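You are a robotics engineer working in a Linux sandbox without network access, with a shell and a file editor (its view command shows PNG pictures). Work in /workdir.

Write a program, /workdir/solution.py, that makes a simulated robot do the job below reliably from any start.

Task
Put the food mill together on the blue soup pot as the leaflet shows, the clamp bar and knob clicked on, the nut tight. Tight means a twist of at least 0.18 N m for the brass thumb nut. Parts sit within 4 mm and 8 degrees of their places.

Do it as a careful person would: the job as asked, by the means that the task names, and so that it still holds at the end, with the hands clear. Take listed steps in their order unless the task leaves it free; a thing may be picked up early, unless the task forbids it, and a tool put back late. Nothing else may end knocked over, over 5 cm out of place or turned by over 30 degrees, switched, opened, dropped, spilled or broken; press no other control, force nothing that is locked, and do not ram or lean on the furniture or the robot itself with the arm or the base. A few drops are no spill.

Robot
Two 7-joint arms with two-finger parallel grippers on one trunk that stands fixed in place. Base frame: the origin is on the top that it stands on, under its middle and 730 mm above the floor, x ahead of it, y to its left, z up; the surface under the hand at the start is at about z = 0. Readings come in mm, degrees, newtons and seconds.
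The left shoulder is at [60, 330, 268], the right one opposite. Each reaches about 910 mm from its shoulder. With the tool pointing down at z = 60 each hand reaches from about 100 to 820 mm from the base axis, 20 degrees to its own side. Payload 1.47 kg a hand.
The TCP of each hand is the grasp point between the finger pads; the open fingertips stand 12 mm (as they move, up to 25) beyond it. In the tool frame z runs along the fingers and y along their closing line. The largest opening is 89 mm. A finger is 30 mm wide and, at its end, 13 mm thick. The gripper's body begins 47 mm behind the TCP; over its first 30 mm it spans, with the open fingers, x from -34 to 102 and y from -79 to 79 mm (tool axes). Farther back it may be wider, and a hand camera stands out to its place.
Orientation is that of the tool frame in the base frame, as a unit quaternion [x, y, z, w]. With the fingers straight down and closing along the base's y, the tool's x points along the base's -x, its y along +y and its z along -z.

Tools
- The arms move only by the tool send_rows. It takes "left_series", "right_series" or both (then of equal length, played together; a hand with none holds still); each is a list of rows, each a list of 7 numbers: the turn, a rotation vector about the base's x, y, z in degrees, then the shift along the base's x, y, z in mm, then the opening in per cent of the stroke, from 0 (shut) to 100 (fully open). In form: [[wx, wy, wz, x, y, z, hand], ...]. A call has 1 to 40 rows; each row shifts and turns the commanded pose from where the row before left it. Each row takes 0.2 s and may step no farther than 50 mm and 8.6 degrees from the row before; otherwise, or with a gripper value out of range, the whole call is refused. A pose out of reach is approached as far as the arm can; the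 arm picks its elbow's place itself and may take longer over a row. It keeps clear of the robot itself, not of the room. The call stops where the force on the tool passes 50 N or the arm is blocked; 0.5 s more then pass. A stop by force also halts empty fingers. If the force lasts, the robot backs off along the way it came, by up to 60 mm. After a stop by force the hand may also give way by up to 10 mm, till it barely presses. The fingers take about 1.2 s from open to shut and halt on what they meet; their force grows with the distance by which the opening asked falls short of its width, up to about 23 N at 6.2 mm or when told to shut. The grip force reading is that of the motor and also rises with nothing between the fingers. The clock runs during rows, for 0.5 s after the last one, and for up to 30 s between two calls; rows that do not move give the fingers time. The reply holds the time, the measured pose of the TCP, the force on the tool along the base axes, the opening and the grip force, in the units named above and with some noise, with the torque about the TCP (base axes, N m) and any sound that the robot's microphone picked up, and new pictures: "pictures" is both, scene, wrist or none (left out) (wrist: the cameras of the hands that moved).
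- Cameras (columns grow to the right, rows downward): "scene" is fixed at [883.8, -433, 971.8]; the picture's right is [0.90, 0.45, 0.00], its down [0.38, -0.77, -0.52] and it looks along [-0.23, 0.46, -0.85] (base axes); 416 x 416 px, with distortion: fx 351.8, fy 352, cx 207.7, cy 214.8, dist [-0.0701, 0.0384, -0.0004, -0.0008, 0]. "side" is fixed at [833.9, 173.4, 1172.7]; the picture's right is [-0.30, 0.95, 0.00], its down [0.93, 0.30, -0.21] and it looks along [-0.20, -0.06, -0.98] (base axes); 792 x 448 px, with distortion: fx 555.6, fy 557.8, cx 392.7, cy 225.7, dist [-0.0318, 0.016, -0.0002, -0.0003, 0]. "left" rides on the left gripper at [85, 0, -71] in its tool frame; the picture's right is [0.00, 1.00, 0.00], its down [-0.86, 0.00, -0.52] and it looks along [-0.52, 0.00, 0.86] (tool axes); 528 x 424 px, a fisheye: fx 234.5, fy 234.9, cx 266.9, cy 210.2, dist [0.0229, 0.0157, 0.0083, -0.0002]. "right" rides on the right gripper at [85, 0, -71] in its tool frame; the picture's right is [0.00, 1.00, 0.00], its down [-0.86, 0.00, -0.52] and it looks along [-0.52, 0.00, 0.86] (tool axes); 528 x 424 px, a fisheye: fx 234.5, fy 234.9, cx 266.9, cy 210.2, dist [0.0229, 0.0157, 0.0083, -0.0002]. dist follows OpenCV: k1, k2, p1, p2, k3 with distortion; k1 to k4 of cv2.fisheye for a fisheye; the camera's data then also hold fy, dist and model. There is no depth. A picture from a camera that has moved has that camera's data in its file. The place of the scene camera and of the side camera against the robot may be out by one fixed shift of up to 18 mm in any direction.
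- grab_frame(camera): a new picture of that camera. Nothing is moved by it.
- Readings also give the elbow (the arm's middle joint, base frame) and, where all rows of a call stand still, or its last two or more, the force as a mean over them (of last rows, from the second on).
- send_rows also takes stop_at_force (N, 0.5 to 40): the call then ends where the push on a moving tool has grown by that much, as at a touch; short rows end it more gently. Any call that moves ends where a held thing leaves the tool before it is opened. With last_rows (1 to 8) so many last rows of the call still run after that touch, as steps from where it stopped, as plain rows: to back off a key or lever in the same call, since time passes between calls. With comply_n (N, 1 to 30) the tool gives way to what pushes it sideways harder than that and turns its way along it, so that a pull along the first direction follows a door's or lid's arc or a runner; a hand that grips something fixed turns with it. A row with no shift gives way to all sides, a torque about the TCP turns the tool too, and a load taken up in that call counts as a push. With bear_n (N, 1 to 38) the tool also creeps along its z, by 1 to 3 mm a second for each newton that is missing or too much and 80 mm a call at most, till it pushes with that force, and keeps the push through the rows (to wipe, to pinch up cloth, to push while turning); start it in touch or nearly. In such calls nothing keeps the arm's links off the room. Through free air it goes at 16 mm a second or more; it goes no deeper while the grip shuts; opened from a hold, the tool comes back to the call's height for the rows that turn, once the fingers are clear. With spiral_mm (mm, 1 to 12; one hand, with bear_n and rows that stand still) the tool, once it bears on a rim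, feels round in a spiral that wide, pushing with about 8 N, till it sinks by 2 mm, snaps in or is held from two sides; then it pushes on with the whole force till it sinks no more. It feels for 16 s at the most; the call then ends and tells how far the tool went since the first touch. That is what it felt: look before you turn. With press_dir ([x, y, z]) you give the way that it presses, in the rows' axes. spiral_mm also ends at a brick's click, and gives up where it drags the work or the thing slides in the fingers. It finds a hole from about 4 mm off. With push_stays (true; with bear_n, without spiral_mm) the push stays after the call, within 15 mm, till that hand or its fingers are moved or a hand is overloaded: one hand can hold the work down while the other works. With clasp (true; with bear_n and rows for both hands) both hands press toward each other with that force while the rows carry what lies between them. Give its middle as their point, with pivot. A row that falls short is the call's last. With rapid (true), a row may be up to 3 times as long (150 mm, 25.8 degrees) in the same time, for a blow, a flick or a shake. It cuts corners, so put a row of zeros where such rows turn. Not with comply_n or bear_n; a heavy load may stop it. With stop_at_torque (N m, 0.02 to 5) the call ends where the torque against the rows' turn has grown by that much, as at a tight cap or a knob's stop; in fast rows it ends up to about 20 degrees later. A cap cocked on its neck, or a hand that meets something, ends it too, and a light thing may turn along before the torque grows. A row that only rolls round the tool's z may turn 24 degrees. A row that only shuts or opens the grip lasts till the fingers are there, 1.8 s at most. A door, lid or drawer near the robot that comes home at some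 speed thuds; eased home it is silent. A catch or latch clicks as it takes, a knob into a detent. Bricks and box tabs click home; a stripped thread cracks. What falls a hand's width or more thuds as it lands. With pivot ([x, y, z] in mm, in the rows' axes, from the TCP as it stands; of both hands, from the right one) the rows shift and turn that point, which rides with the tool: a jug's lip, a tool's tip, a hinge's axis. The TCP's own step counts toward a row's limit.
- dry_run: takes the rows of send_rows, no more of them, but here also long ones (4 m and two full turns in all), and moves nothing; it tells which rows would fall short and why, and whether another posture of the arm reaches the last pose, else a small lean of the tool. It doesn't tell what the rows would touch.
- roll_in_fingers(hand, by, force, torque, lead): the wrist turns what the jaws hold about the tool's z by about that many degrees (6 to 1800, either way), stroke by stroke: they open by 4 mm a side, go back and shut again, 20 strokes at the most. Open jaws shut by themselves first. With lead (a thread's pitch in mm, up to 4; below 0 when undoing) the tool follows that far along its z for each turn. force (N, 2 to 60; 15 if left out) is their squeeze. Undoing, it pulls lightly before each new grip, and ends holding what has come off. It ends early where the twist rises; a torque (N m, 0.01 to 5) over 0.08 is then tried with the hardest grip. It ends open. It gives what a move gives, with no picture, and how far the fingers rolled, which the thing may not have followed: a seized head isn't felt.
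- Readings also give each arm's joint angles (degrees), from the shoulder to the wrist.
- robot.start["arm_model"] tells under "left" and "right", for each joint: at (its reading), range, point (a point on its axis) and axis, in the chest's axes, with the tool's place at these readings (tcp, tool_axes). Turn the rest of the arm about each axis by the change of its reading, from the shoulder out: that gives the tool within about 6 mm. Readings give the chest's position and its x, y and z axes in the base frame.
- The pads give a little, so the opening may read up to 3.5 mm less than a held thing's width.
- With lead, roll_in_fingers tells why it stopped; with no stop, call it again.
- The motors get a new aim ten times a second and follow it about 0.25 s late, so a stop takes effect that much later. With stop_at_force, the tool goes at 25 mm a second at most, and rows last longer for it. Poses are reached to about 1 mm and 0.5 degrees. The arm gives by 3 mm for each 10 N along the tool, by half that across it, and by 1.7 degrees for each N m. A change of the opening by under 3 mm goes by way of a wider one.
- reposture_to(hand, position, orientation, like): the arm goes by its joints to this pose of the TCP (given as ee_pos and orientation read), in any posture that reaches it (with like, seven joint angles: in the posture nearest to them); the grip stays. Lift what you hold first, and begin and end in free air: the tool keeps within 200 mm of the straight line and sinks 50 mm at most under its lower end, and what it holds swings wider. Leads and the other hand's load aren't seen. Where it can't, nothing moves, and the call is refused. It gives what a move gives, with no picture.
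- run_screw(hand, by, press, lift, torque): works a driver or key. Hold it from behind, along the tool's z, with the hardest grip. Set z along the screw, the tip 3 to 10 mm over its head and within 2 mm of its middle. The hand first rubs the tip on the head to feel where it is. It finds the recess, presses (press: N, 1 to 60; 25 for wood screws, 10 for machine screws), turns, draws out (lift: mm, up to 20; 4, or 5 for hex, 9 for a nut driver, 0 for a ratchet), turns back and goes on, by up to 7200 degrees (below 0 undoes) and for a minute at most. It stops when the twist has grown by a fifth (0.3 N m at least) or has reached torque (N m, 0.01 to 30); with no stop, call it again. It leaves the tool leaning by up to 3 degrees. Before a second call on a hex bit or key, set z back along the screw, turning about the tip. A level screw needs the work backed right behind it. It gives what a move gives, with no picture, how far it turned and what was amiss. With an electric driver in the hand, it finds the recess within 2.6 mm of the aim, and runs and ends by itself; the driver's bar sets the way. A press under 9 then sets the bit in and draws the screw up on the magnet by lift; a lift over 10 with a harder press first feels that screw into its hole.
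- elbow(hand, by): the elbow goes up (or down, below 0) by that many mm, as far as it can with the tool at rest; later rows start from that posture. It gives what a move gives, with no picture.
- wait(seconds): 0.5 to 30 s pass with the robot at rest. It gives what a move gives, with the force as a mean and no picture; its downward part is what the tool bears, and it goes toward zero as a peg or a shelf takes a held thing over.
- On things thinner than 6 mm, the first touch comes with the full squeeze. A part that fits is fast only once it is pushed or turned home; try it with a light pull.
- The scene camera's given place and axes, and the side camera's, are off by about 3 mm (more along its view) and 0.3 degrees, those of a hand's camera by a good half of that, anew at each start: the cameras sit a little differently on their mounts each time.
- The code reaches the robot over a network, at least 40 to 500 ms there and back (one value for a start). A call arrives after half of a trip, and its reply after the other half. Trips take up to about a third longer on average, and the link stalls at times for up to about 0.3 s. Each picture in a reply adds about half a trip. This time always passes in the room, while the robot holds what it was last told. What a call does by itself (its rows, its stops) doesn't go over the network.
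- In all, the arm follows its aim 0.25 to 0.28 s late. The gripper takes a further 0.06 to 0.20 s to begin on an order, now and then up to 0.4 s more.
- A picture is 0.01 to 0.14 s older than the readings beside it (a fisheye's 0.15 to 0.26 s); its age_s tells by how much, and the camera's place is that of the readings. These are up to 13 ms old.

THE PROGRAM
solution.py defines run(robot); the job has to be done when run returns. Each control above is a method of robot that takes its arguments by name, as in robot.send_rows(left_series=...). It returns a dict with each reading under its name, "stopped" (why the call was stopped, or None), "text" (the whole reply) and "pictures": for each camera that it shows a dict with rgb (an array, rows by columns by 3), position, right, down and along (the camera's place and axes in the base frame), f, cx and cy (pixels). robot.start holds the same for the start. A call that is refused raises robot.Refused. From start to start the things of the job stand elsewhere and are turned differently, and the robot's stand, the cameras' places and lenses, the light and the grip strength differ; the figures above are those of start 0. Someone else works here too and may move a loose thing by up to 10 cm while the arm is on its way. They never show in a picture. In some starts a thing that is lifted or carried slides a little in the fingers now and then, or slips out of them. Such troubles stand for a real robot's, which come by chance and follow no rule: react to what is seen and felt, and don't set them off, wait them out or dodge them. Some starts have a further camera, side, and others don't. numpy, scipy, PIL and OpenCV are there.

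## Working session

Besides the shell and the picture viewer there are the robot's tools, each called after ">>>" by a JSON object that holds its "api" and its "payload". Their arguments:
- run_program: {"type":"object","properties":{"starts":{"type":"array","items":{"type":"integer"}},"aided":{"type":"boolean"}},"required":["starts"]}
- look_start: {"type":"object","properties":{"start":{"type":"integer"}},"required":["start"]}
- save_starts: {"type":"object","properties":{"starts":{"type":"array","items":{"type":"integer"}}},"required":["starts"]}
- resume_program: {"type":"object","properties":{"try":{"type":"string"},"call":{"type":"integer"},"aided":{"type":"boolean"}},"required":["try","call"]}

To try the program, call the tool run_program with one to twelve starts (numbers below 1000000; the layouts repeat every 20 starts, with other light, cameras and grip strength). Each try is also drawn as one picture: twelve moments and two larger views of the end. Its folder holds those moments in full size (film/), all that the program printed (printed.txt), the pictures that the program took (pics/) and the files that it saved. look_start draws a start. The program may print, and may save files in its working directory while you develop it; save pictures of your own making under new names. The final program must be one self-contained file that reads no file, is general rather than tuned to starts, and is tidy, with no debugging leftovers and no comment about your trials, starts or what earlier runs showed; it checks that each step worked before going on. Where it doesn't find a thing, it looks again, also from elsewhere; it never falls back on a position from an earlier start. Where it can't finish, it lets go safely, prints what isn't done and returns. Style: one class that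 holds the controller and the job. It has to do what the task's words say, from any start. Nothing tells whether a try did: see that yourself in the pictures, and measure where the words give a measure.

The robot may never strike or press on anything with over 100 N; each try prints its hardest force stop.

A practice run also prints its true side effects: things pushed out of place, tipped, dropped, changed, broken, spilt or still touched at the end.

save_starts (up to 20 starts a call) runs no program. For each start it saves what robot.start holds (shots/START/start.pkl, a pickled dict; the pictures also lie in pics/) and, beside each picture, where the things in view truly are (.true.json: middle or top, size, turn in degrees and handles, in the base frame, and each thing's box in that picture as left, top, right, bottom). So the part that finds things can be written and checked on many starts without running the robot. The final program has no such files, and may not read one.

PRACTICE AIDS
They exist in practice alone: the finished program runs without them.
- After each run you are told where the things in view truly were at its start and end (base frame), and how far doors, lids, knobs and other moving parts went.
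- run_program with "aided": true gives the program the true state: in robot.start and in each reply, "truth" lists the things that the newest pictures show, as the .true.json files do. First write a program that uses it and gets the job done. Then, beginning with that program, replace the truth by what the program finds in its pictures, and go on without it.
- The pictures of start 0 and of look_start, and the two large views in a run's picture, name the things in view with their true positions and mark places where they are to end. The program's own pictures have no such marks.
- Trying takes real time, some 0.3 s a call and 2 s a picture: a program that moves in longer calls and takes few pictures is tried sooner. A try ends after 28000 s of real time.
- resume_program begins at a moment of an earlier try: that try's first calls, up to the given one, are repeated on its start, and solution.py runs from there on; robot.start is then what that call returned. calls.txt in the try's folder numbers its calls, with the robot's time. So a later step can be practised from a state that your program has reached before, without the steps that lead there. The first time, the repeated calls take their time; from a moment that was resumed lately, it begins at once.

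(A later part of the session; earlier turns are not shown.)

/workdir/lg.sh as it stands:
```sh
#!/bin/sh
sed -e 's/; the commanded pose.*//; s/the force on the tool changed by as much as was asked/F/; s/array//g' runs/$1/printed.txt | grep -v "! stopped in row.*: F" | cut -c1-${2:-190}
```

```bash
cd /workdir; ./lg.sh 012_start0 170 | sed -n 131,165p | grep -v settle; echo; ./lg.sh 012_start9 230| grep -v settle | grep -A60 "APPROACH crank" | head -60
```

```text
561s #341     guarded True left [0.7 1.7 1. ] F [-0.5, 0.2, -1.0] part [459.2 181.7 184.6] y-2.7 t0.1
573s #351     guarded False left [ 1.   0.8 10.2] F [0.9, -0.2, -0.1] part [459.3 180.5 154.8] y-2.5 t0.4
587s #363    ! heard: snap
587s #363     guarded False left [-0.8  0.1  3.2] F [0.9, -1.1, -1.4] part [457.  179.5 129.9] y-2.7 t0.3
587s #363 lower True [457.  179.5 129.9] y-2.7 t0.3 aim [457.6 179.5 130.7] y-2.6 t0.0
587s #363 click True [457.  179.5 129.9] y-2.7 t0.3
596s #369   track True [0.36, 0.58] pot [-0.9  0.  -0.2] paddle [-0.8 -0.1 -0.3] [457.3 179.4  75.9] y-92.3 t0.1
596s #369 SITS bar True [0.73, 0.73] ('[456.7 179.5 129.9] y-2.6 t0.5', 'off', ([-0.7,  0. , -0.5]), '[err [-0.3 -0.6 -2. ] y-3 t0]')
604s #373 search crank 0.58 [644.6 564.4   8.8] y-97.4 t6.3 [err [-0.1  0.2 -1.1] y-97 t6]
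604s #373 APPROACH crank left final=True cost 10.7 w22 gap 38 grip [-0.   0.  28.1] pitch 0 goalyaw -92 j [  3  41 -30  86  27  64 -42]
621s #384   grip True moved(tool) [ 0.   0.6 -0.9] [-1.   0.7 -0.2] 0.62 gap 22.2 [err [ 0.1  0.4 -0.6] y-97 t6]
621s #384 pick_up True gap 22.2
631s #388   grip True moved(tool) [ 0.1 -0.2 -0. ] [-0.1  0.2 -0.2] 0.54 gap 22.2 [err [-0.3  0.5 -0.3] y-92 t1]
631s #388   track True [0.51, 0.65] pot [ 0.4 -0.2  0.2] paddle [ 0.3  0.3 -0. ] [457.7 179.8  75.9] y-92.2 t0.0
645s #399     guarded False left [ 0.6 -0.6  4.8] F [0.1, 0.5, 0.0] part [458.3 179.1 164.7] y-91.7 t0.3
645s #399 lower True [458.3 179.1 164.7] y-91.7 t0.3 aim [457.7 179.8 163.9] y-92.2 t0.0
653s #405   track True [0.49, 0.68] pot [-0.1  0.2 -0.2] paddle [ 0.   0.2 -0.3] [457.7 180.   75.6] y-92.4 t0.2
653s #405 SITS crank True [0.55, 0.55] ('[458.  179.8 164.3] y-91.7 t3.9', 'off', ([0.2, 0.1, 0.7]), '[err [ 0.  -0.4 -1. ] y-92 t4]')
663s #409 search nut 0.76 [690.2 133.3  -1.3] y0.2 t1.6 [err [ 0.1  0.4 -1.5] y-134 t0]
663s #409 APPROACH nut left final=True cost 8.6 w26.6 gap 42.6 grip [-0.   0.  27.9] pitch 0 goalyaw 150 j [ 38  46 -29  82  28  53 -30]
679s #422   grip True moved(tool) [-0.7  0.5 -0.3] [-0.5 -1.4 -0. ] 0.78 gap 26.6 [err [-0.2  0.7 -1.5] y-139 t0]
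679s #422 pick_up True gap 26.6
681s #423    ! heard: thud
681s #423    ! stopped in row 9 (left hand): the held thing left the tool
705s #434 survey (0,)
705s #434 search knob 0.71 [ 601.5 -241.9    8.1] y-0.0 t1.5 [err [ 0.4 -0.5 -0.9] y142 t0]

465s #225 APPROACH crank left final=True cost 12.3 w7.6 gap 23.6 grip [62.  -0.  28.9] pitch 0 goalyaw -106 j [ 0 44 -1 78 -1 56 46]
481s #235   grip True moved(tool) [-0.8 -0.1 -0.4] [ 0.1 -1.7  0.3] 0.43 gap 8.1 [err [-0.1 -1.5 -1.6] y73 t0]
481s #235 pick_up True gap 8.1
494s #239   grip True moved(tool) [-0.1  0.1 -0.1] [ 0.2 -0.3 -0.1] 0.37 gap 8.1 [err [-1.   0.9 -1.1] y-109 t1]
494s #239   track True [0.46, 0.56] pot [ 0.7 -0.1  0.1] paddle [-0.1 -0.8  0.3] [592.3  23.6  75.9] y-105.7 t0.8
512s #252     guarded False left [-0.5 -0.1 17.3] F [0.3, 1.6, -0.3] part [590.8  24.3 177.1] y-105.5 t0.9
516s #255     guarded False left [-0.1  0.3 17.7] F [0.3, 0.4, -0.5] part [591.4  24.7 177.7] y-105.9 t0.5
524s #260     guarded False left [-0.9  0.3  3.7] F [0.4, 0.6, 0.2] part [591.5  24.9 163.9] y-105.6 t0.7
524s #260 lower True [591.5  24.9 163.9] y-105.6 t0.7 aim [591.4  24.4 163.9] y-105.7 t0.8
534s #266   track True [0.42, 0.53] pot [-0.2 -0.2  0.1] paddle [-0.7 -0.2  0.3] [591.7  23.4  76.2] y-104.0 t0.3
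534s #266 SITS crank True [0.49, 0.49] ('[592.1  24.1 164.3] y-104.6 t3.1', 'off', ([0.8, 0.5, 0. ]), '[err [ 0.1  0.1 -0.5] y-105 t4]')
549s #271 search nut 0.74 [ 560.7 -403.7    6.6] y-89.0 t35.8 [err [ 0.2 -0.2 -2.1] y164 t36]
549s #271 APPROACH nut right final=True cost 11.7 w26.6 gap 42.6 grip [-3.5  0.  27.6] pitch 10 goalyaw -30 j [  10   37  -41  102   50   75 -146]
562s #278   grip True moved(tool) [ 0.1 -0.1 -0. ] [ 0.1 -0.1 -0.1] 0.71 gap 27.6 [err [ 0.1 -0.4 -1.8] y164 t35]
562s #278 pick_up True gap 27.6
572s #282   grip True moved(tool) [-0.2 -0.   0. ] [ 0.1 -1.1 -0. ] 0.85 gap 27.6 [err [ 0.6 -1.  -1.6] y-147 t1]
572s #282   track True [0.47, 0.72] pot [0.1 0.3 0.4] paddle [0.4 0.6 0.6] [592.1  24.   76.8] y-104.4 t0.2
583s #289     guarded False left [-0.3  0.   2.9] F [0.5, -1.1, -0.2] part [591.5  24.  184.7] y-29.7 t0.4
583s #289 lower True [591.5  24.  184.7] y-29.7 t0.4 aim [591.7  23.9 185.8] y-30.0 t0.2
593s #295   track True [0.49, 0.76] pot [0.2 0.1 0.1] paddle [-0.7  0.8  0. ] [591.3  24.9  76.9] y-103.8 t0.6
593s #295 SITS nut True [0.82, 0.82] ('[591.4  24.4 185.1] y-29.7 t1.3', 'off', ([ 1.1, -0.1, -0.7]), '[err [ 0.2  0.5 -0.1] y-146 t0]')
667s #308    ! fingers rolled: 720.0
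667s #308    ! strokes: 5
728s #318    ! fingers rolled: 720.0
728s #318    ! strokes: 5
801s #328    ! fingers rolled: 720.0
801s #328    ! strokes: 7
829s #335    ! fingers rolled: 12.0
829s #335    ! strokes: 2
829s #335    ! stopped: the twist at the wrist rose to the torque asked for
835s #338 tightened [592.9  24.2 176.2] y-29.7 t1.1 {'name': 'brass thumb nut', 'centre': [595.0, 25.0, 187.0], 'size': [28.0, 27.0, 16.0], 'yaw': -153.0, 'tilt': 0, 'foot_top_z': [179.0, 196.0]}
851s #343 search knob 0.68 [430.3 -20.4  -3. ] y-0.1 t1.5 [err [-0.4  1.2 -3.1] y-90 t0]
851s #343 APPROACH knob left final=True cost 4.7 w25.6 gap 41.6 grip [ 0.  -0.  29.5] pitch 0 goalyaw -45 j [ 22  14  21 112   0  56 -14]
868s #353   grip True moved(tool) [ 0.4 -0.1 -1.9] [0.2 1.4 0. ] 0.44 gap 26.5 [err [-0.7  0.7 -0.7] y-90 t0]
868s #353 pick_up True gap 26.5
877s #357   grip True moved(tool) [ 0.3 -0.  -0. ] [-0.1  0.5  0. ] 0.64 gap 26.5 [err [-0.3  0.6 -1.2] y-84 t3]
877s #357   track True [0.42, 0.37] pot [ 2.4  0.9 -0.4] crank [ 2.7  2.4 -0.7] [595.2  26.9 164.1] y-108.3 t2.0
888s #364    ! heard: snap
888s #364     guarded False left [-0.1 -1.4  6.7] F [-1.3, -1.6, -1.0] part [575.6 -33.3 168.4] y-45.2 t2.0
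888s #364 lower True [575.6 -33.3 168.4] y-45.2 t2.0 aim [575.7 -32.1 165.6] y-45.0 t2.0
888s #364 click True [575.6 -33.3 168.4] y-45.2 t2.0
898s #370   track True [0.4, 0.34] pot [ 0.3  0.1 -0.3] crank [ 0.3  0.1 -0.3] [595.4  27.  163.8] y-108.1 t2.0
898s #370 SITS knob False [0.75, 0.76] ('[576.7 -33.4 169.3] y-45.2 t0.4', 'off', ([ 0.7, -1.3,  4. ]), '[err [-0.3  0.4 -0.7] y-84 t0]')
905s #374 search knob 0.77 [576.8 -33.9 169.6] y-45.2 t0.3 [err [-0.2  0.  -0.4] y-84 t0]
905s #374 APPROACH knob left final=True cost 4.6 w25.6 gap 41.6 grip [ 0.   0.  29.5] pitch 0 goalyaw -105 j [26 34 15 66 -9 81 -2]
919s #382   grip True moved(tool) [0.9 1.2 1.1] [-2.8  2.7  0.4] 0.41 gap 26.3 [err [ 0.5  0.8 -0.3] y-84 t5]
919s #382 pick_up True gap 26.3
926s #386   grip True moved(tool) [1.  0.8 0.2] [-2.2  3.2  0.3] 0.37 gap 26.8 [err [ 0.2  0.3 -1. ] y-90 t3]
926s #386   track False [0.13, 0.14] pot [0. 0. 0.] crank [0. 0. 0.] [595.4  27.  163.8] y-108.1 t2.0
933s #390   grip True moved(tool) [1.  0.5 0.3] [-1.4  3.6  0.1] 0.41 gap 27.5 [err [ 0.1  0.3 -0.9] y-91 t4]
933s #390   track False [0.08, 0.11] pot [0. 0. 0.] crank [0. 0. 0.] [595.4  27.  163.8] y-108.1 t2.0
941s #394   grip True moved(tool) [1.  0.3 0.1] [-1.   3.7 -0.1] 0.39 gap 27.5 [err [-0.5  0.2 -0.3] y-92 t3]
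941s #394   track False [0.13, 0.14] pot [0. 0. 0.] crank [0. 0. 0.] [595.4  27.  163.8] y-108.1 t2.0
Traceback (most recent call last):
  File "solution.py", line 1421, in run
    _run(robot)
    ~~~~^^^^^^^
  File "solution.py", line 1355, in run
    FoodMillJob(robot).run()
    ~~~~~~~~~~~~~~~~~~~~~~^^
```

View /workdir/runs/012_start4/film.png

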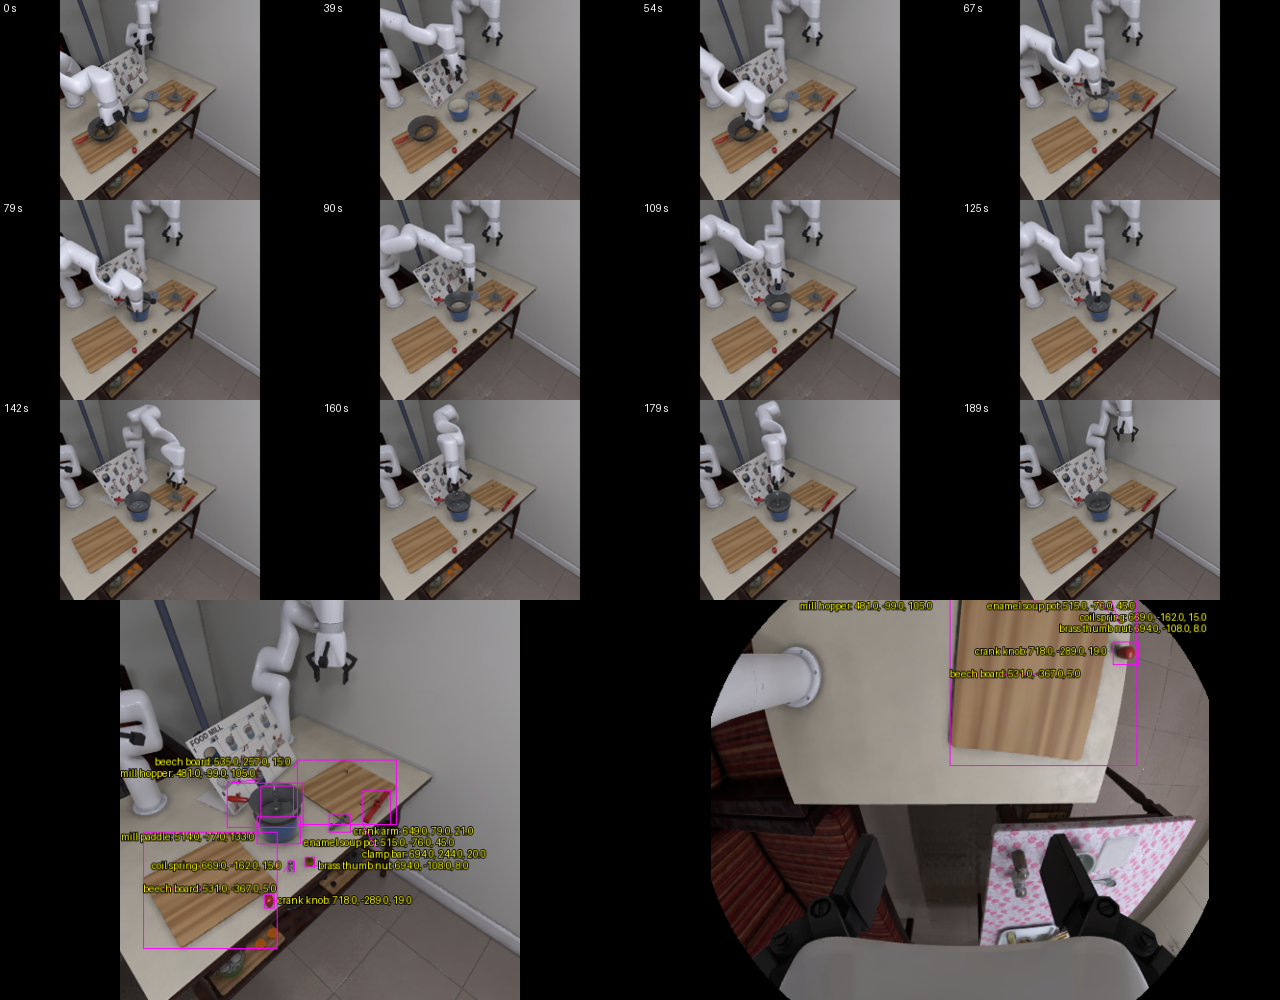

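```bash
cd /workdir && ls && wc -l src/* && cat src/e_job.py
```

```text
cal.pkl
cal2.pkl
cal3.pkl
cam.py
debug.py
dev.py
ed.py
exp.py
exp1.py
exp2.py
exp3.py
exp4.py
lg.sh
lib0.py
lib1.py
mk.sh
old
pics
runs
sheet.py
shots
solution.py
src
start0
t1.py
t10.py
t11.py
t12.py
t13.py
t14.py
t15.py
t2.py
t3.py
t4.py
t5.py
t6.py
t7.py
t8.py
t9.py
v
worlds
  232 src/a_geometry.py
   87 src/b_models.py
  277 src/c_vision.py
  198 src/d_planning.py
  561 src/e_job.py
 1355 total


# ------------------------------------------------------------------------------------------ job

FLAT, FREE = (8, 8, 0.01, 0.01, 0.01, 3), (6, 6, 6, 12, 12, 12)
GLIMPSED, SEEN = 0.25, 0.35
SURVEY = (((570, 130), (470, -400)), ((470, 290), (570, -230)), ((570, 450), (470, -60)))
ROUND, CLICKING = ("disc", "spring", "nut", "knob"), ("bar", "knob")
TWIST = 0.27


class FoodMillJob:
    """Drives the two arms and builds the mill. A step that can't be done raises RuntimeError."""

    def __init__(self, robot):
        self.robot, self.reading = robot, robot.start
        chest = np.array(robot.start["chest position"])
        self.shoulders = {hand: chest + robot.start["arm_model"][hand]["point"][0] for hand in HANDS}
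        self.opening = dict.fromkeys(HANDS, 100.0)
        self.mounts, self.chromas = {}, {}
        self.counter, self.fixtures = None, []
        self.poses = {}
        self.built = []
        self.ruled_out = []
        self.hopper_costs = []
        self.load = None
        self.sounds = []

    # ---- the arms

    def tool(self, hand):
        pose = shift(*self.reading[f"{hand}_ee_pos"])
        pose[:3, :3] = Rotation.from_quat(self.reading[f"{hand}_orientation"]).as_matrix()
        return pose

    def gap(self, hand):
        return self.reading[f"{hand}_finger_gap"]

    def note(self, reply):
        """Keep a reply's readings and sounds; tells whether the call ran to its end."""
        self.reading = reply
        self.sounds += re.findall(r"heard: (.*)", reply["text"])
        return not reply["stopped"]

    def rows(self, hand, poses, step):
        rows, last = [], self.tool(hand)
        for pose in poses:
            change = np.r_[rotation_of(pose @ inverse(last)), (pose - last)[:3, 3]]
            count = math.ceil(max(np.linalg.norm(change[:3]) / min(8.4, step / 3), np.linalg.norm(change[3:]) / step, 1))
            rows += [[*map(float, change / count), self.opening[hand]]] * count
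            last = pose
        return rows

    def send(self, series, **options):
        """Play each hand's rows; a hand with fewer rows rests at their end."""
        count = max(1, *map(len, series.values()))
        full = {f"{hand}_series": rows + [[0] * 6 + [self.opening[hand]]] * (count - len(rows))
                for hand, rows in series.items()}
        return all(self.note(self.robot.send_rows(**{key: rows[i:i + 40] for key, rows in full.items()}, **options))
                   for i in range(0, count, 40))

    def move(self, hand, pose, step=20, **options):
        return self.send({hand: self.rows(hand, [pose], step)}, **options)

    def settle(self, hand, pose, within=0.3):
        """Go to a pose and correct what the readings show to be left."""
        for _ in range(4):
            if apart(self.tool(hand), pose) < within and np.linalg.norm(rotation_of(self.tool(hand) @ inverse(pose))) < 0.5:
                break
            self.move(hand, pose, 8)

    def set_gap(self, hand, gap):
        self.opening[hand] = float(min(100, gap / 0.89))
        self.send({hand: []})

    def outline(self, hand):
        """Points of the gripper and its load in the tool's frame."""
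        gap = 2 * round(max(self.gap(hand), self.opening[hand] * 0.89) / 2)
        points = [gripper(gap, gap).skin]
        if self.load and self.load.hand == hand:
            points.append(carry(inverse(self.load.grip), thinned(MODELS[self.load.name].skin, 600)))
        return np.vstack(points)

    def travel(self, hand, goal, raised=False):
        """Go to a pose over everything in the way; with raised, end as far above it as that takes."""
        points, step = self.outline(hand), 20 if self.load else 32
        heights = widened(self.heights(), 16) + 14
        if raised:
            goal = shift(z=-min(headroom(heights, carry(goal, points)), 0)) @ goal
        for _ in range(2):
            roll = HANDS[hand] * self.reading[f"{hand}_joint angles"][6]
            poses = route(self.shoulders[hand], self.tool(hand), roll, goal, points, heights, step)
            if self.send({hand: self.rows(hand, poses, 1.4 * step)}) or self.load and not self.holds():
                return
            self.move(hand, shift(z=40) @ self.tool(hand))
        raise RuntimeError(f"the {hand} arm's way is blocked")

    def park(self, hand):
        """Take a hand to its own side, with the arm in its plain posture."""
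        side = HANDS[hand]
        home = level((400, self.counter[1, 3] + 420 * side, 350), 90 * side) @ DOWN
        if apart(self.tool(hand), home) > 20:
            self.opening[hand] = 100.0
            self.travel(hand, home)
        if abs(self.reading[f"{hand}_joint angles"][2]) > 40:
            like = [-side * heading(home[:3, 3] - self.shoulders[hand]), -20, 0, 120, 0, 80,
                    side * posture(self.shoulders[hand], home).roll]
            with contextlib.suppress(self.robot.Refused):
                self.note(self.robot.reposture_to(hand=hand, position=home[:3, 3].tolist(), like=like,
                                                  orientation=Rotation.from_matrix(home[:3, :3]).as_quat().tolist()))

    def make_room(self, hand):
        """Park the other hand, and this one too if its arm has wound itself up."""
        for other in HANDS:
            if other != hand or abs(self.reading[f"{hand}_joint angles"][2]) > 70:
                self.park(other)

    # ---- the cameras

    def shots(self, hands):
        self.send({hand: [] for hand in hands}, pictures="wrist")
        return [(hand, self.reading["pictures"][hand], self.tool(hand), self.gap(hand)) for hand in hands]

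    def view_of(self, hand, picture, tool, gap):
        return add_colours(make_view(picture, tool, self.mounts[hand], gap), self.chromas[hand])

    def look(self, hand):
        return self.view_of(*self.shots([hand])[0])

    def calibrate(self, shots):
        for hand in HANDS:
            own = [shot[1:] for shot in shots if shot[0] == hand]
            self.mounts[hand] = find_mount([picture for picture, _, _ in own])
            self.chromas[hand] = counter_chroma([make_view(picture, tool, self.mounts[hand], gap)
                                                 for picture, tool, gap in own])

    def survey(self, nearer=0):
        """Views of the whole counter from both hands, from places that are nearer to the robot by so much."""
        if self.counter is not None:
            for hand in HANDS:
                self.park(hand)
        self.opening = dict.fromkeys(HANDS, 100.0)
        shots = self.shots(HANDS)
        for places in SURVEY:
            self.send({hand: self.rows(hand, [level((x - nearer, y, 290 + nearer / 3), 90 * side) @ DOWN], 48)
                       for (hand, side), (x, y) in zip(HANDS.items(), places)})
            shots += self.shots(HANDS)
        if not self.mounts:
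            self.calibrate(shots)
        return [self.view_of(*shot) for shot in shots]

    def beside(self, hand, tool, offset):
        """The tool pose moved along its closing line, to the side that suits the arm."""
        heights = self.heights()
        return min((tool @ shift(y=offset * side) for side in (1, -1)),
                   key=lambda pose: min(strain(self.shoulders[hand], pose, 0, heights), 50)
                   + apart(pose, self.tool(hand)) / 300 - min(headroom(heights, carry(pose, self.outline(hand))), 20) / 10)

    # ---- what is where

    def things(self, *without):
        held = self.load.name if self.load else None
        return [(MODELS[name], pose) for name, pose in self.poses.items() if name != held and name not in without]

    def heights(self, *without):
        return terrain(self.fixtures + self.things(*without), self.counter[1, 3] + 585)

    def on_counter(self, points, margin):
        x, y, _ = carry(inverse(self.counter), points).T
        return (x < -margin) & (abs(y) < 603 - margin)

    def map_counter(self, views):
        """Find the counter, the leaflet and the boards; tells whether all were there."""
        def match(name, window, floor=0):
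            model = MODELS[name]
            return refine(model, guesses(model, views, window, floor, self.fixtures[:1], 5), views, FLAT, self.fixtures[:1])

        self.fixtures = []
        counter, score = match("counter", ((420, 640), (-300, 300)))
        if score < GLIMPSED:
            return False
        front, middle = counter[:2, 3]
        for name, window, floor in (("leaflet", ((60, 380), (-400, 450)), 2.3), ("board", ((200, front), (middle, middle + 600)), 0),
                                    ("board", ((200, front), (middle - 600, middle)), 0)):
            pose, score = match(name, window, floor)
            if score < GLIMPSED:
                return False
            self.fixtures.append((MODELS[name], pose))
        ways = [board @ turn(Z * yaw) for _, board in self.fixtures[1:] for yaw in (0, 180)]
        self.fixtures.append((MODELS["fittings"], refine(MODELS["fittings"], ways, views, (1, 1, 0.1, 0.01, 0.01, 0.1))[0]))
        self.counter = counter
        return True

    def search(self, name, views, around=None):
        """Look for a thing in views, near a point or all over the counter; gives its pose and score."""
        model, others = MODELS[name], self.fixtures[:1] + self.things(name)
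        front, middle = self.counter[:2, 3]
        window = ((150, front + 20), (middle - 603, middle + 603)) if around is None else [(at - 135, at + 135) for at in around[:2]]
        loose = self.things(name, *self.built) + [(model, pose) for other, pose in self.ruled_out if other == name]
        taken = terrain([(thing, shift(z=20) @ pose) for thing, pose in loose], math.inf)

        def free(points):
            return self.on_counter(points, -5) & (taken[cells(points)] == 0)

        def plausible(pose):
            skin = carry(pose, model.skin)
            on_mill = self.built and np.linalg.norm(skin.mean(axis=0)[:2] - self.poses["pot"][:2, 3]) < 85
            return free(skin).mean() > 0.55 and -7 < skin[:, 2].min() < (190 if on_mill else 24)

        poses = guesses(model, views, window, 4, others, 10, free) + ([self.poses[name]] if name in self.poses else [])
        pose, score = refine(model, poses, views, FREE, others, plausible)
        if score and name in END_FOR_END:
            pose, score = refine(model, [pose, pose @ END_FOR_END[name]], views, FREE, others, plausible)
        return pose, score

    def take_stock(self, views):
        for name in ("pot", "hopper", "disc", "paddle", "bar", "knob", "nut", "crank", "spring"):
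            if name not in self.built:
                pose, score = self.search(name, views)
                if score > GLIMPSED:
                    self.poses[name] = level((*pose[:2, 3], 0)) if name == "pot" else pose

    def find(self, name):
        """Look over the counter, again and from elsewhere, until a thing is found."""
        for nearer in (0, 120, -90):
            if name not in self.poses:
                self.take_stock(self.survey(nearer))
        if name not in self.poses:
            raise RuntimeError(f"the {name} is nowhere to be seen")

    def track(self, views, base):
        """Bring the poses of the mill as built so far up to date, and most closely that of its part base."""
        large = [name for name in self.built if name in ("pot", "hopper", "bar")]
        motion, score = fit_together([(MODELS[name], self.poses[name]) for name in large], views,
                                     (4, 4, 0.3, 0.05, 0.05, 1.5), (10, 5, 3, 2))
        if score < GLIMPSED:
            name, known = large[:2][-1], self.poses[large[:2][-1]]
            window = [(at - 135, at + 135) for at in carry(known, MODELS[name].middle)[:2]]
            pose, score = refine(MODELS[name], guesses(MODELS[name], views, window, known[2, 3], (), 5), views, FLAT)
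            if score < GLIMPSED:
                return False
            motion = pose @ inverse(known)
        for name in self.built:
            self.poses[name] = motion @ self.poses[name]
        pose, score = fit_edges(MODELS[base], self.poses[base], views, (1.5, 1.5, 0.5, 1, 1, 2), (4, 3, 2, 2), self.things(base))
        if score > SEEN and base != "pot":
            self.poses[base] = pose
        return True

    def seat(self, name, yaw):
        """Where a part belongs on the mill, turned to a yaw."""
        pose = self.poses[PARTS[name].base] @ PARTS[name].seat
        return pose @ turn(Z * (yaw - yaw_of(pose)))

    def yaws(self, name):
        """The yaws that the leaflet allows a part."""
        if name == "bar":
            return [yaw_of(self.poses["hopper"]) + half for half in (0, 180)]
        if name == "paddle":
            return [yaw_of(self.poses["hopper"]) - 90]
        return [yaw_of(self.poses["paddle"])] if name == "crank" else AROUND

    def goals(self, name):
        """The poses in which a part may be let go on the mill, each with a cost."""
        seats = [self.seat(name, yaw) for yaw in self.yaws(name)]
        if name == "spring":
            return [(drop / 8, seat @ shift(z=drop)) for drop in (12, 26, 40) for seat in seats]
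        if name != "hopper":
            return [(0, seat) for seat in seats]
        if not self.hopper_costs:
            heights = terrain(self.fixtures, self.counter[1, 3] + 585)
            wide = widened(heights, 30)
            self.hopper_costs = [2 * plan_tightening(seat @ shift(z=93.7) @ turn(Z * -90), self.shoulders, heights, wide).cost
                                 if headroom(wide, carry(seat, MODELS[name].skin)) > 10 else math.inf for seat in seats]
        return list(zip(self.hopper_costs, seats))

    def resting_places(self, name):
        """Free, flat places that both hands reach, where a part may be stood upright for a new grasp."""
        heights, model = self.heights(name), MODELS[name]
        square = np.ones((2 * int((np.linalg.norm(model.skin[:, :2], axis=1).max() + 25) / CELL) + 1,) * 2, np.uint8)
        high, low = cv2.dilate(heights, square), cv2.erode(heights, square)
        grid = np.stack(np.meshgrid(np.arange(360, 680, 20.0), np.arange(-400, 500, 20.0), 0), axis=-1).reshape(-1, 3)
        grid[:, 2] = high[cells(grid)]
        free = [at for at in grid[(grid[:, 2] < 10) & (grid[:, 2] - low[cells(grid)] < 1)] if self.on_counter(at, 70)]
        places = []
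        for at in sorted(free, key=lambda at: max(np.linalg.norm((at - shoulder)[:2]) for shoulder in self.shoulders.values())):
            if len(places) < 5 and all(np.linalg.norm(at - other) > 70 for other in places):
                places.append(at)
        return [(rank / 2, level(at, yaw)) for rank, at in enumerate(places) for yaw in AROUND[::2]]

    # ---- handling a part

    def best_move(self, name, pose, goals, rise, hands=HANDS, rough=False):
        arms = {hand: (self.shoulders[hand], self.tool(hand)) for hand in hands}
        heights = self.heights(name) - 500 * rough
        poses = [pose, pose @ END_FOR_END[name]] if name == "spring" else [pose]
        if name in ROUND:
            poses = [level(pose[:3, 3], heading(pose[:3, 2])) @ turn(Y * tilt_of(pose)) for pose in poses]
        return min((plan_move(name, pose, goals, rise, arms, heights) for pose in poses), key=lambda plan: plan.cost)

    def plan(self, name, hands=HANDS, rough=False):
        """A grasp that takes a part to its place on the mill, or else to where it can be grasped better, or None.

        With rough, only the arms' reach counts.
        """
        pose, goals, rise = self.poses[name], self.goals(name), PARTS[name].gates[0]
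        plan = self.best_move(name, pose, goals, rise, hands, rough)
        final = plan.cost < math.inf
        if not final and hands is HANDS:
            places = self.resting_places(name)
            plan = self.best_move(name, pose, places, 40, hands, rough)
            if plan.cost == math.inf:
                lying = marks(MODELS[name], pose)[0]
                turns = [(self.best_move(name, at @ lying, goals, rise).cost, at @ lying) for cost, at in places if cost == 0]
                plan = self.best_move(name, pose, turns, 40, hands, rough)
        plan.final = final
        return plan if plan.cost < math.inf else None

    def approach(self, name):
        """Look at a part closely from two places over it; gives the grasp for it as it truly lies, or None."""
        plan = self.plan(name) or self.plan(name, rough=True)
        for _ in range(3):
            if not plan:
                raise RuntimeError(f"there is no way to grasp the {name}")
            hand, grasp, views = plan.hand, plan.pose @ plan.grip, []
            self.make_room(hand)
            self.opening[hand] = 100.0
            for pose in (self.beside(hand, grasp @ shift(z=-90), 70), grasp @ shift(z=-55)):
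                self.travel(hand, pose, raised=True)
                views.append(self.look(hand))
            expected = carry(self.poses[name], MODELS[name].middle)
            pose, score = self.search(name, views, expected)
            if score < SEEN:
                self.ruled_out.append((name, self.poses.pop(name)))
                return None
            self.poses[name] = pose
            plan = self.plan(name, [hand]) or self.plan(name)
            if plan and plan.hand == hand and np.linalg.norm(carry(pose, MODELS[name].middle) - expected) < 25:
                return plan
        return None

    def holds(self):
        return abs(self.gap(self.load.hand) - self.load.width) < 4

    def measure_grip(self, view):
        """Find how the load lies in the fingers; tells whether it is there and fit to be placed."""
        load, model = self.load, MODELS[self.load.name]
        expected = view.tool @ inverse(load.grip)
        closing = view.tool[:3, 1]
        frame = level(carry(view.tool, (0, 0, 12)), heading(closing) - 90)
        starts = [shift(z=-slide) @ frame @ turn(Y * pitch) @ inverse(frame) @ expected
                  for slide, pitch in ((0, 0), (5, 0), (0, 8), (0, -8))]
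        fits = [fit_edges(model, start, [view], (0.8, 0.4, 2.5, 1.5, 3, 3), (6, 4, 2, 2), frame=frame) for start in starts]
        pose, score = max(fits, key=lambda fit: fit[1] + 0.04 * (fit is fits[0]))
        if score < GLIMPSED or not self.holds():
            return False
        load.grip = inverse(pose) @ view.tool
        return True

    def pick_up(self, plan):
        hand, grasp = plan.hand, plan.pose @ plan.grip
        self.opening[hand] = plan.gap / 0.89
        if np.linalg.norm(rotation_of(self.tool(hand) @ inverse(grasp))) > 12 or apart(self.tool(hand), grasp) > 80:
            self.travel(hand, grasp @ shift(z=-55), raised=True)
        self.move(hand, grasp @ shift(z=-42))
        self.set_gap(hand, plan.gap)
        self.settle(hand, grasp @ shift(z=-42), 0.8)
        self.move(hand, grasp @ shift(z=-3), 5, stop_at_force=4)
        if apart(self.tool(hand), grasp) < 8:
            self.settle(hand, grasp, 0.5)
            self.set_gap(hand, 0)
            self.load = plan
            plan.grip = inverse(plan.pose) @ self.tool(hand)
            if self.holds():
                self.move(hand, shift(z=25) @ self.tool(hand), 10)
                if self.measure_grip(self.look(hand)):
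                    return True
                self.move(hand, grasp, 3, stop_at_force=3)
        self.let_go(hand, plan.gap)
        return False

    def let_go(self, hand, gap):
        """Open the fingers and draw them back."""
        self.set_gap(hand, gap)
        self.load = None
        self.move(hand, self.tool(hand) @ shift(z=-50), 12)
        self.opening[hand] = 100.0

    def held_pose(self):
        return self.tool(self.load.hand) @ inverse(self.load.grip)

    def lower(self, stations, radius):
        """Lower the load through the stations till it touches; where it catches, try again a little to each side."""
        hand, grip = self.load.hand, self.load.grip
        nudges = [(0, 0, 0)] * 2 + [carry(turn(Z * angle), X * radius) for angle in (0, 180, 60, 240, 120, 300)]
        for above, below in itertools.pairwise(stations):
            last, free = below is stations[-1], above is stations[0]
            for nudge in nudges:
                self.settle(hand, shift(*nudge) @ above @ grip, 2 if free else 0.3)
                self.move(hand, shift(*nudge) @ below @ shift(z=-4 * last) @ grip, 5 if free else 2.5, stop_at_force=3)
                if not self.holds():
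                    return False
                if self.held_pose()[2, 3] - below[2, 3] < (7 if last and self.load.name in CLICKING else 2.5):
                    break
            else:
                return False
        return True

    def click(self, heard):
        """Press the load down, harder each time, until it has clicked since so many sounds were heard."""
        hand = self.load.hand
        for force in (8, 15, 25, None):
            if any(re.search("snap|click", sound) for sound in self.sounds[heard:]):
                return True
            if force:
                self.move(hand, shift(z=-15) @ self.tool(hand), 1.5, stop_at_force=force)
        return False

    def aim(self):
        """Carry the load over its place and look at both; gives the stations on the way down, or None."""
        load, spec = self.load, PARTS[self.load.name]
        drop = (inverse(self.seat(load.name, 0)) @ load.goal)[2, 3] if load.name == "spring" else 0
        for _ in range(3):
            seat, views = self.seat(load.name, yaw_of(load.goal)), []
            hover = seat @ shift(z=spec.gates[0]) @ load.grip
            for pose in (self.beside(load.hand, hover, min(70, MODELS[load.name].radius + 15)), hover):
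                self.travel(load.hand, pose)
                if not self.holds():
                    return None
                views.append(self.look(load.hand))
            if not self.measure_grip(views[-1]):
                return None
            for view in views:
                view.covers.append((MODELS[load.name], view.tool @ inverse(load.grip)))
            if self.track(views, spec.base) and apart(seat, self.seat(load.name, 0)) < 12:
                break
        else:
            raise RuntimeError(f"the place for the {load.name} can't be made out")
        seat = self.seat(load.name, min(self.yaws(load.name), key=lambda yaw: abs(wrap(yaw - yaw_of(load.goal)))))
        stations = [seat @ shift(z=height) for height in spec.gates]
        if load.name == "bar":
            seat = level(carry(self.poses["hopper"], Z * 60.2), yaw_of(seat))
            stations.append(seat @ shift(z=spec.gates[-1]))
        return stations + [seat @ shift(z=drop)]

    def fit_on(self):
        """Put the load on the mill; tells whether it went home."""
        hand, heard = self.load.hand, len(self.sounds)
        for radius in (1.0, 2.0, 1.4):
            stations = self.aim()
            if not stations:
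                return False
            if self.lower(stations, radius) and (self.load.name not in CLICKING or self.click(heard)):
                return True
            if not self.holds():
                return False
            self.move(hand, placed(self.tool(hand), (stations[0] @ self.load.grip)[:3, 3]), 6)
        return False

    def set_down(self, goal):
        """Stand the load on the counter."""
        hand, name = self.load.hand, self.load.name
        self.travel(hand, goal @ shift(z=30) @ self.load.grip)
        if self.holds():
            self.measure_grip(self.look(hand))
            self.move(hand, goal @ shift(z=-6) @ self.load.grip, 2.5, stop_at_force=3)
            self.poses[name] = self.held_pose()
        self.let_go(hand, self.load.width + 12)

    def sits_right(self, name, hand):
        """Look at a part that was just put on from two places, and tell whether it is in its place."""
        views = []
        for pose in (self.tool(hand), self.beside(hand, self.tool(hand), 60)):
            self.travel(hand, pose, raised=True)
            views.append(self.look(hand))
        self.track(views, PARTS[name].base)
        yaw = min(self.yaws(name), key=lambda yaw: abs(wrap(yaw - yaw_of(self.poses[name]))))
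        seat = self.seat(name, yaw)
        fits = [fit_edges(MODELS[name], start, views, (2, 2, 2, 3, 3, 3), (6, 4, 2, 2), self.things(name))
                for start in (seat, self.poses[name])]
        self.poses[name], score = max(fits, key=lambda fit: fit[1])
        error = inverse(seat) @ self.poses[name]
        return (score > GLIMPSED and np.linalg.norm(error[:3, 3]) < 3.3 and tilt_of(error) < 6
                and (name in ROUND or name == "hopper" or abs(yaw_of(error)) < 6))

    def put_on(self, name):
        for _ in range(7):
            self.find(name)
            plan = self.approach(name)
            if not plan or not self.pick_up(plan):
                continue
            if not plan.final:
                self.set_down(plan.goal)
            elif self.fit_on():
                self.poses[name] = self.held_pose()
                self.let_go(plan.hand, plan.width + 12)
                if self.sits_right(name, plan.hand):
                    self.built.append(name)
                    return
            elif self.holds():
                self.set_down(self.resting_places(name)[0][1])
            else:
                self.let_go(plan.hand, plan.width + 12)
                del self.poses[name]
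        raise RuntimeError(f"the {name} won't go in its place")

    # ---- the nut

    def tighten(self):
        """Turn the nut tight with one hand while the other keeps the crank and its shaft from turning along."""
        heights = self.heights()
        plan = plan_tightening(self.poses["crank"], self.shoulders, heights, widened(terrain(self.fixtures, math.inf), 30))
        if plan.cost == math.inf:
            raise RuntimeError("the crank can't be held")
        self.make_room(plan.holder)
        self.opening[plan.holder] = 30 / 0.89
        self.travel(plan.holder, plan.hold @ shift(z=-60))
        self.move(plan.holder, plan.hold, 5, stop_at_force=4)
        self.settle(plan.holder, plan.hold, 0.5)
        self.set_gap(plan.holder, 0)
        if abs(self.gap(plan.holder) - 7.5) > 3:
            raise RuntimeError("the crank's pin isn't in the fingers")
        hand = plan.turner
        for _ in range(5):
            self.opening[hand] = 100.0
            self.travel(hand, placed(plan.twist, carry(self.poses["nut"], Z * 75)))
            pose, score = fit_edges(MODELS["nut"], self.poses["nut"], [self.look(hand)], (1, 1, 4, 1, 1, 0.01))
            self.poses["nut"] = pose
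            grasp = placed(plan.twist, carry(pose, Z * 28))
            self.set_gap(hand, 42)
            self.move(hand, grasp, 5, stop_at_force=4)
            self.settle(hand, grasp, 0.5)
            self.note(self.robot.roll_in_fingers(hand=hand, by=720, force=15, torque=TWIST, lead=1.0))
            done = self.reading["stopped"] or self.reading["fingers rolled"] < 700
            self.move(hand, shift(z=45) @ self.tool(hand))
            if done:
                break
        self.let_go(plan.holder, 30)

    # ---- the whole job

    def run(self):
        for nearer in (0, 120, -90):
            views = self.survey(nearer)
            if self.map_counter(views):
                break
        else:
            raise RuntimeError("the counter can't be made out")
        self.take_stock(views)
        self.find("pot")
        self.built.append("pot")
        for name in PARTS:
            self.put_on(name)
            if name == "nut":
                self.tighten()
        for hand in HANDS:
            self.park(hand)


def run(robot):
    FoodMillJob(robot).run()
```

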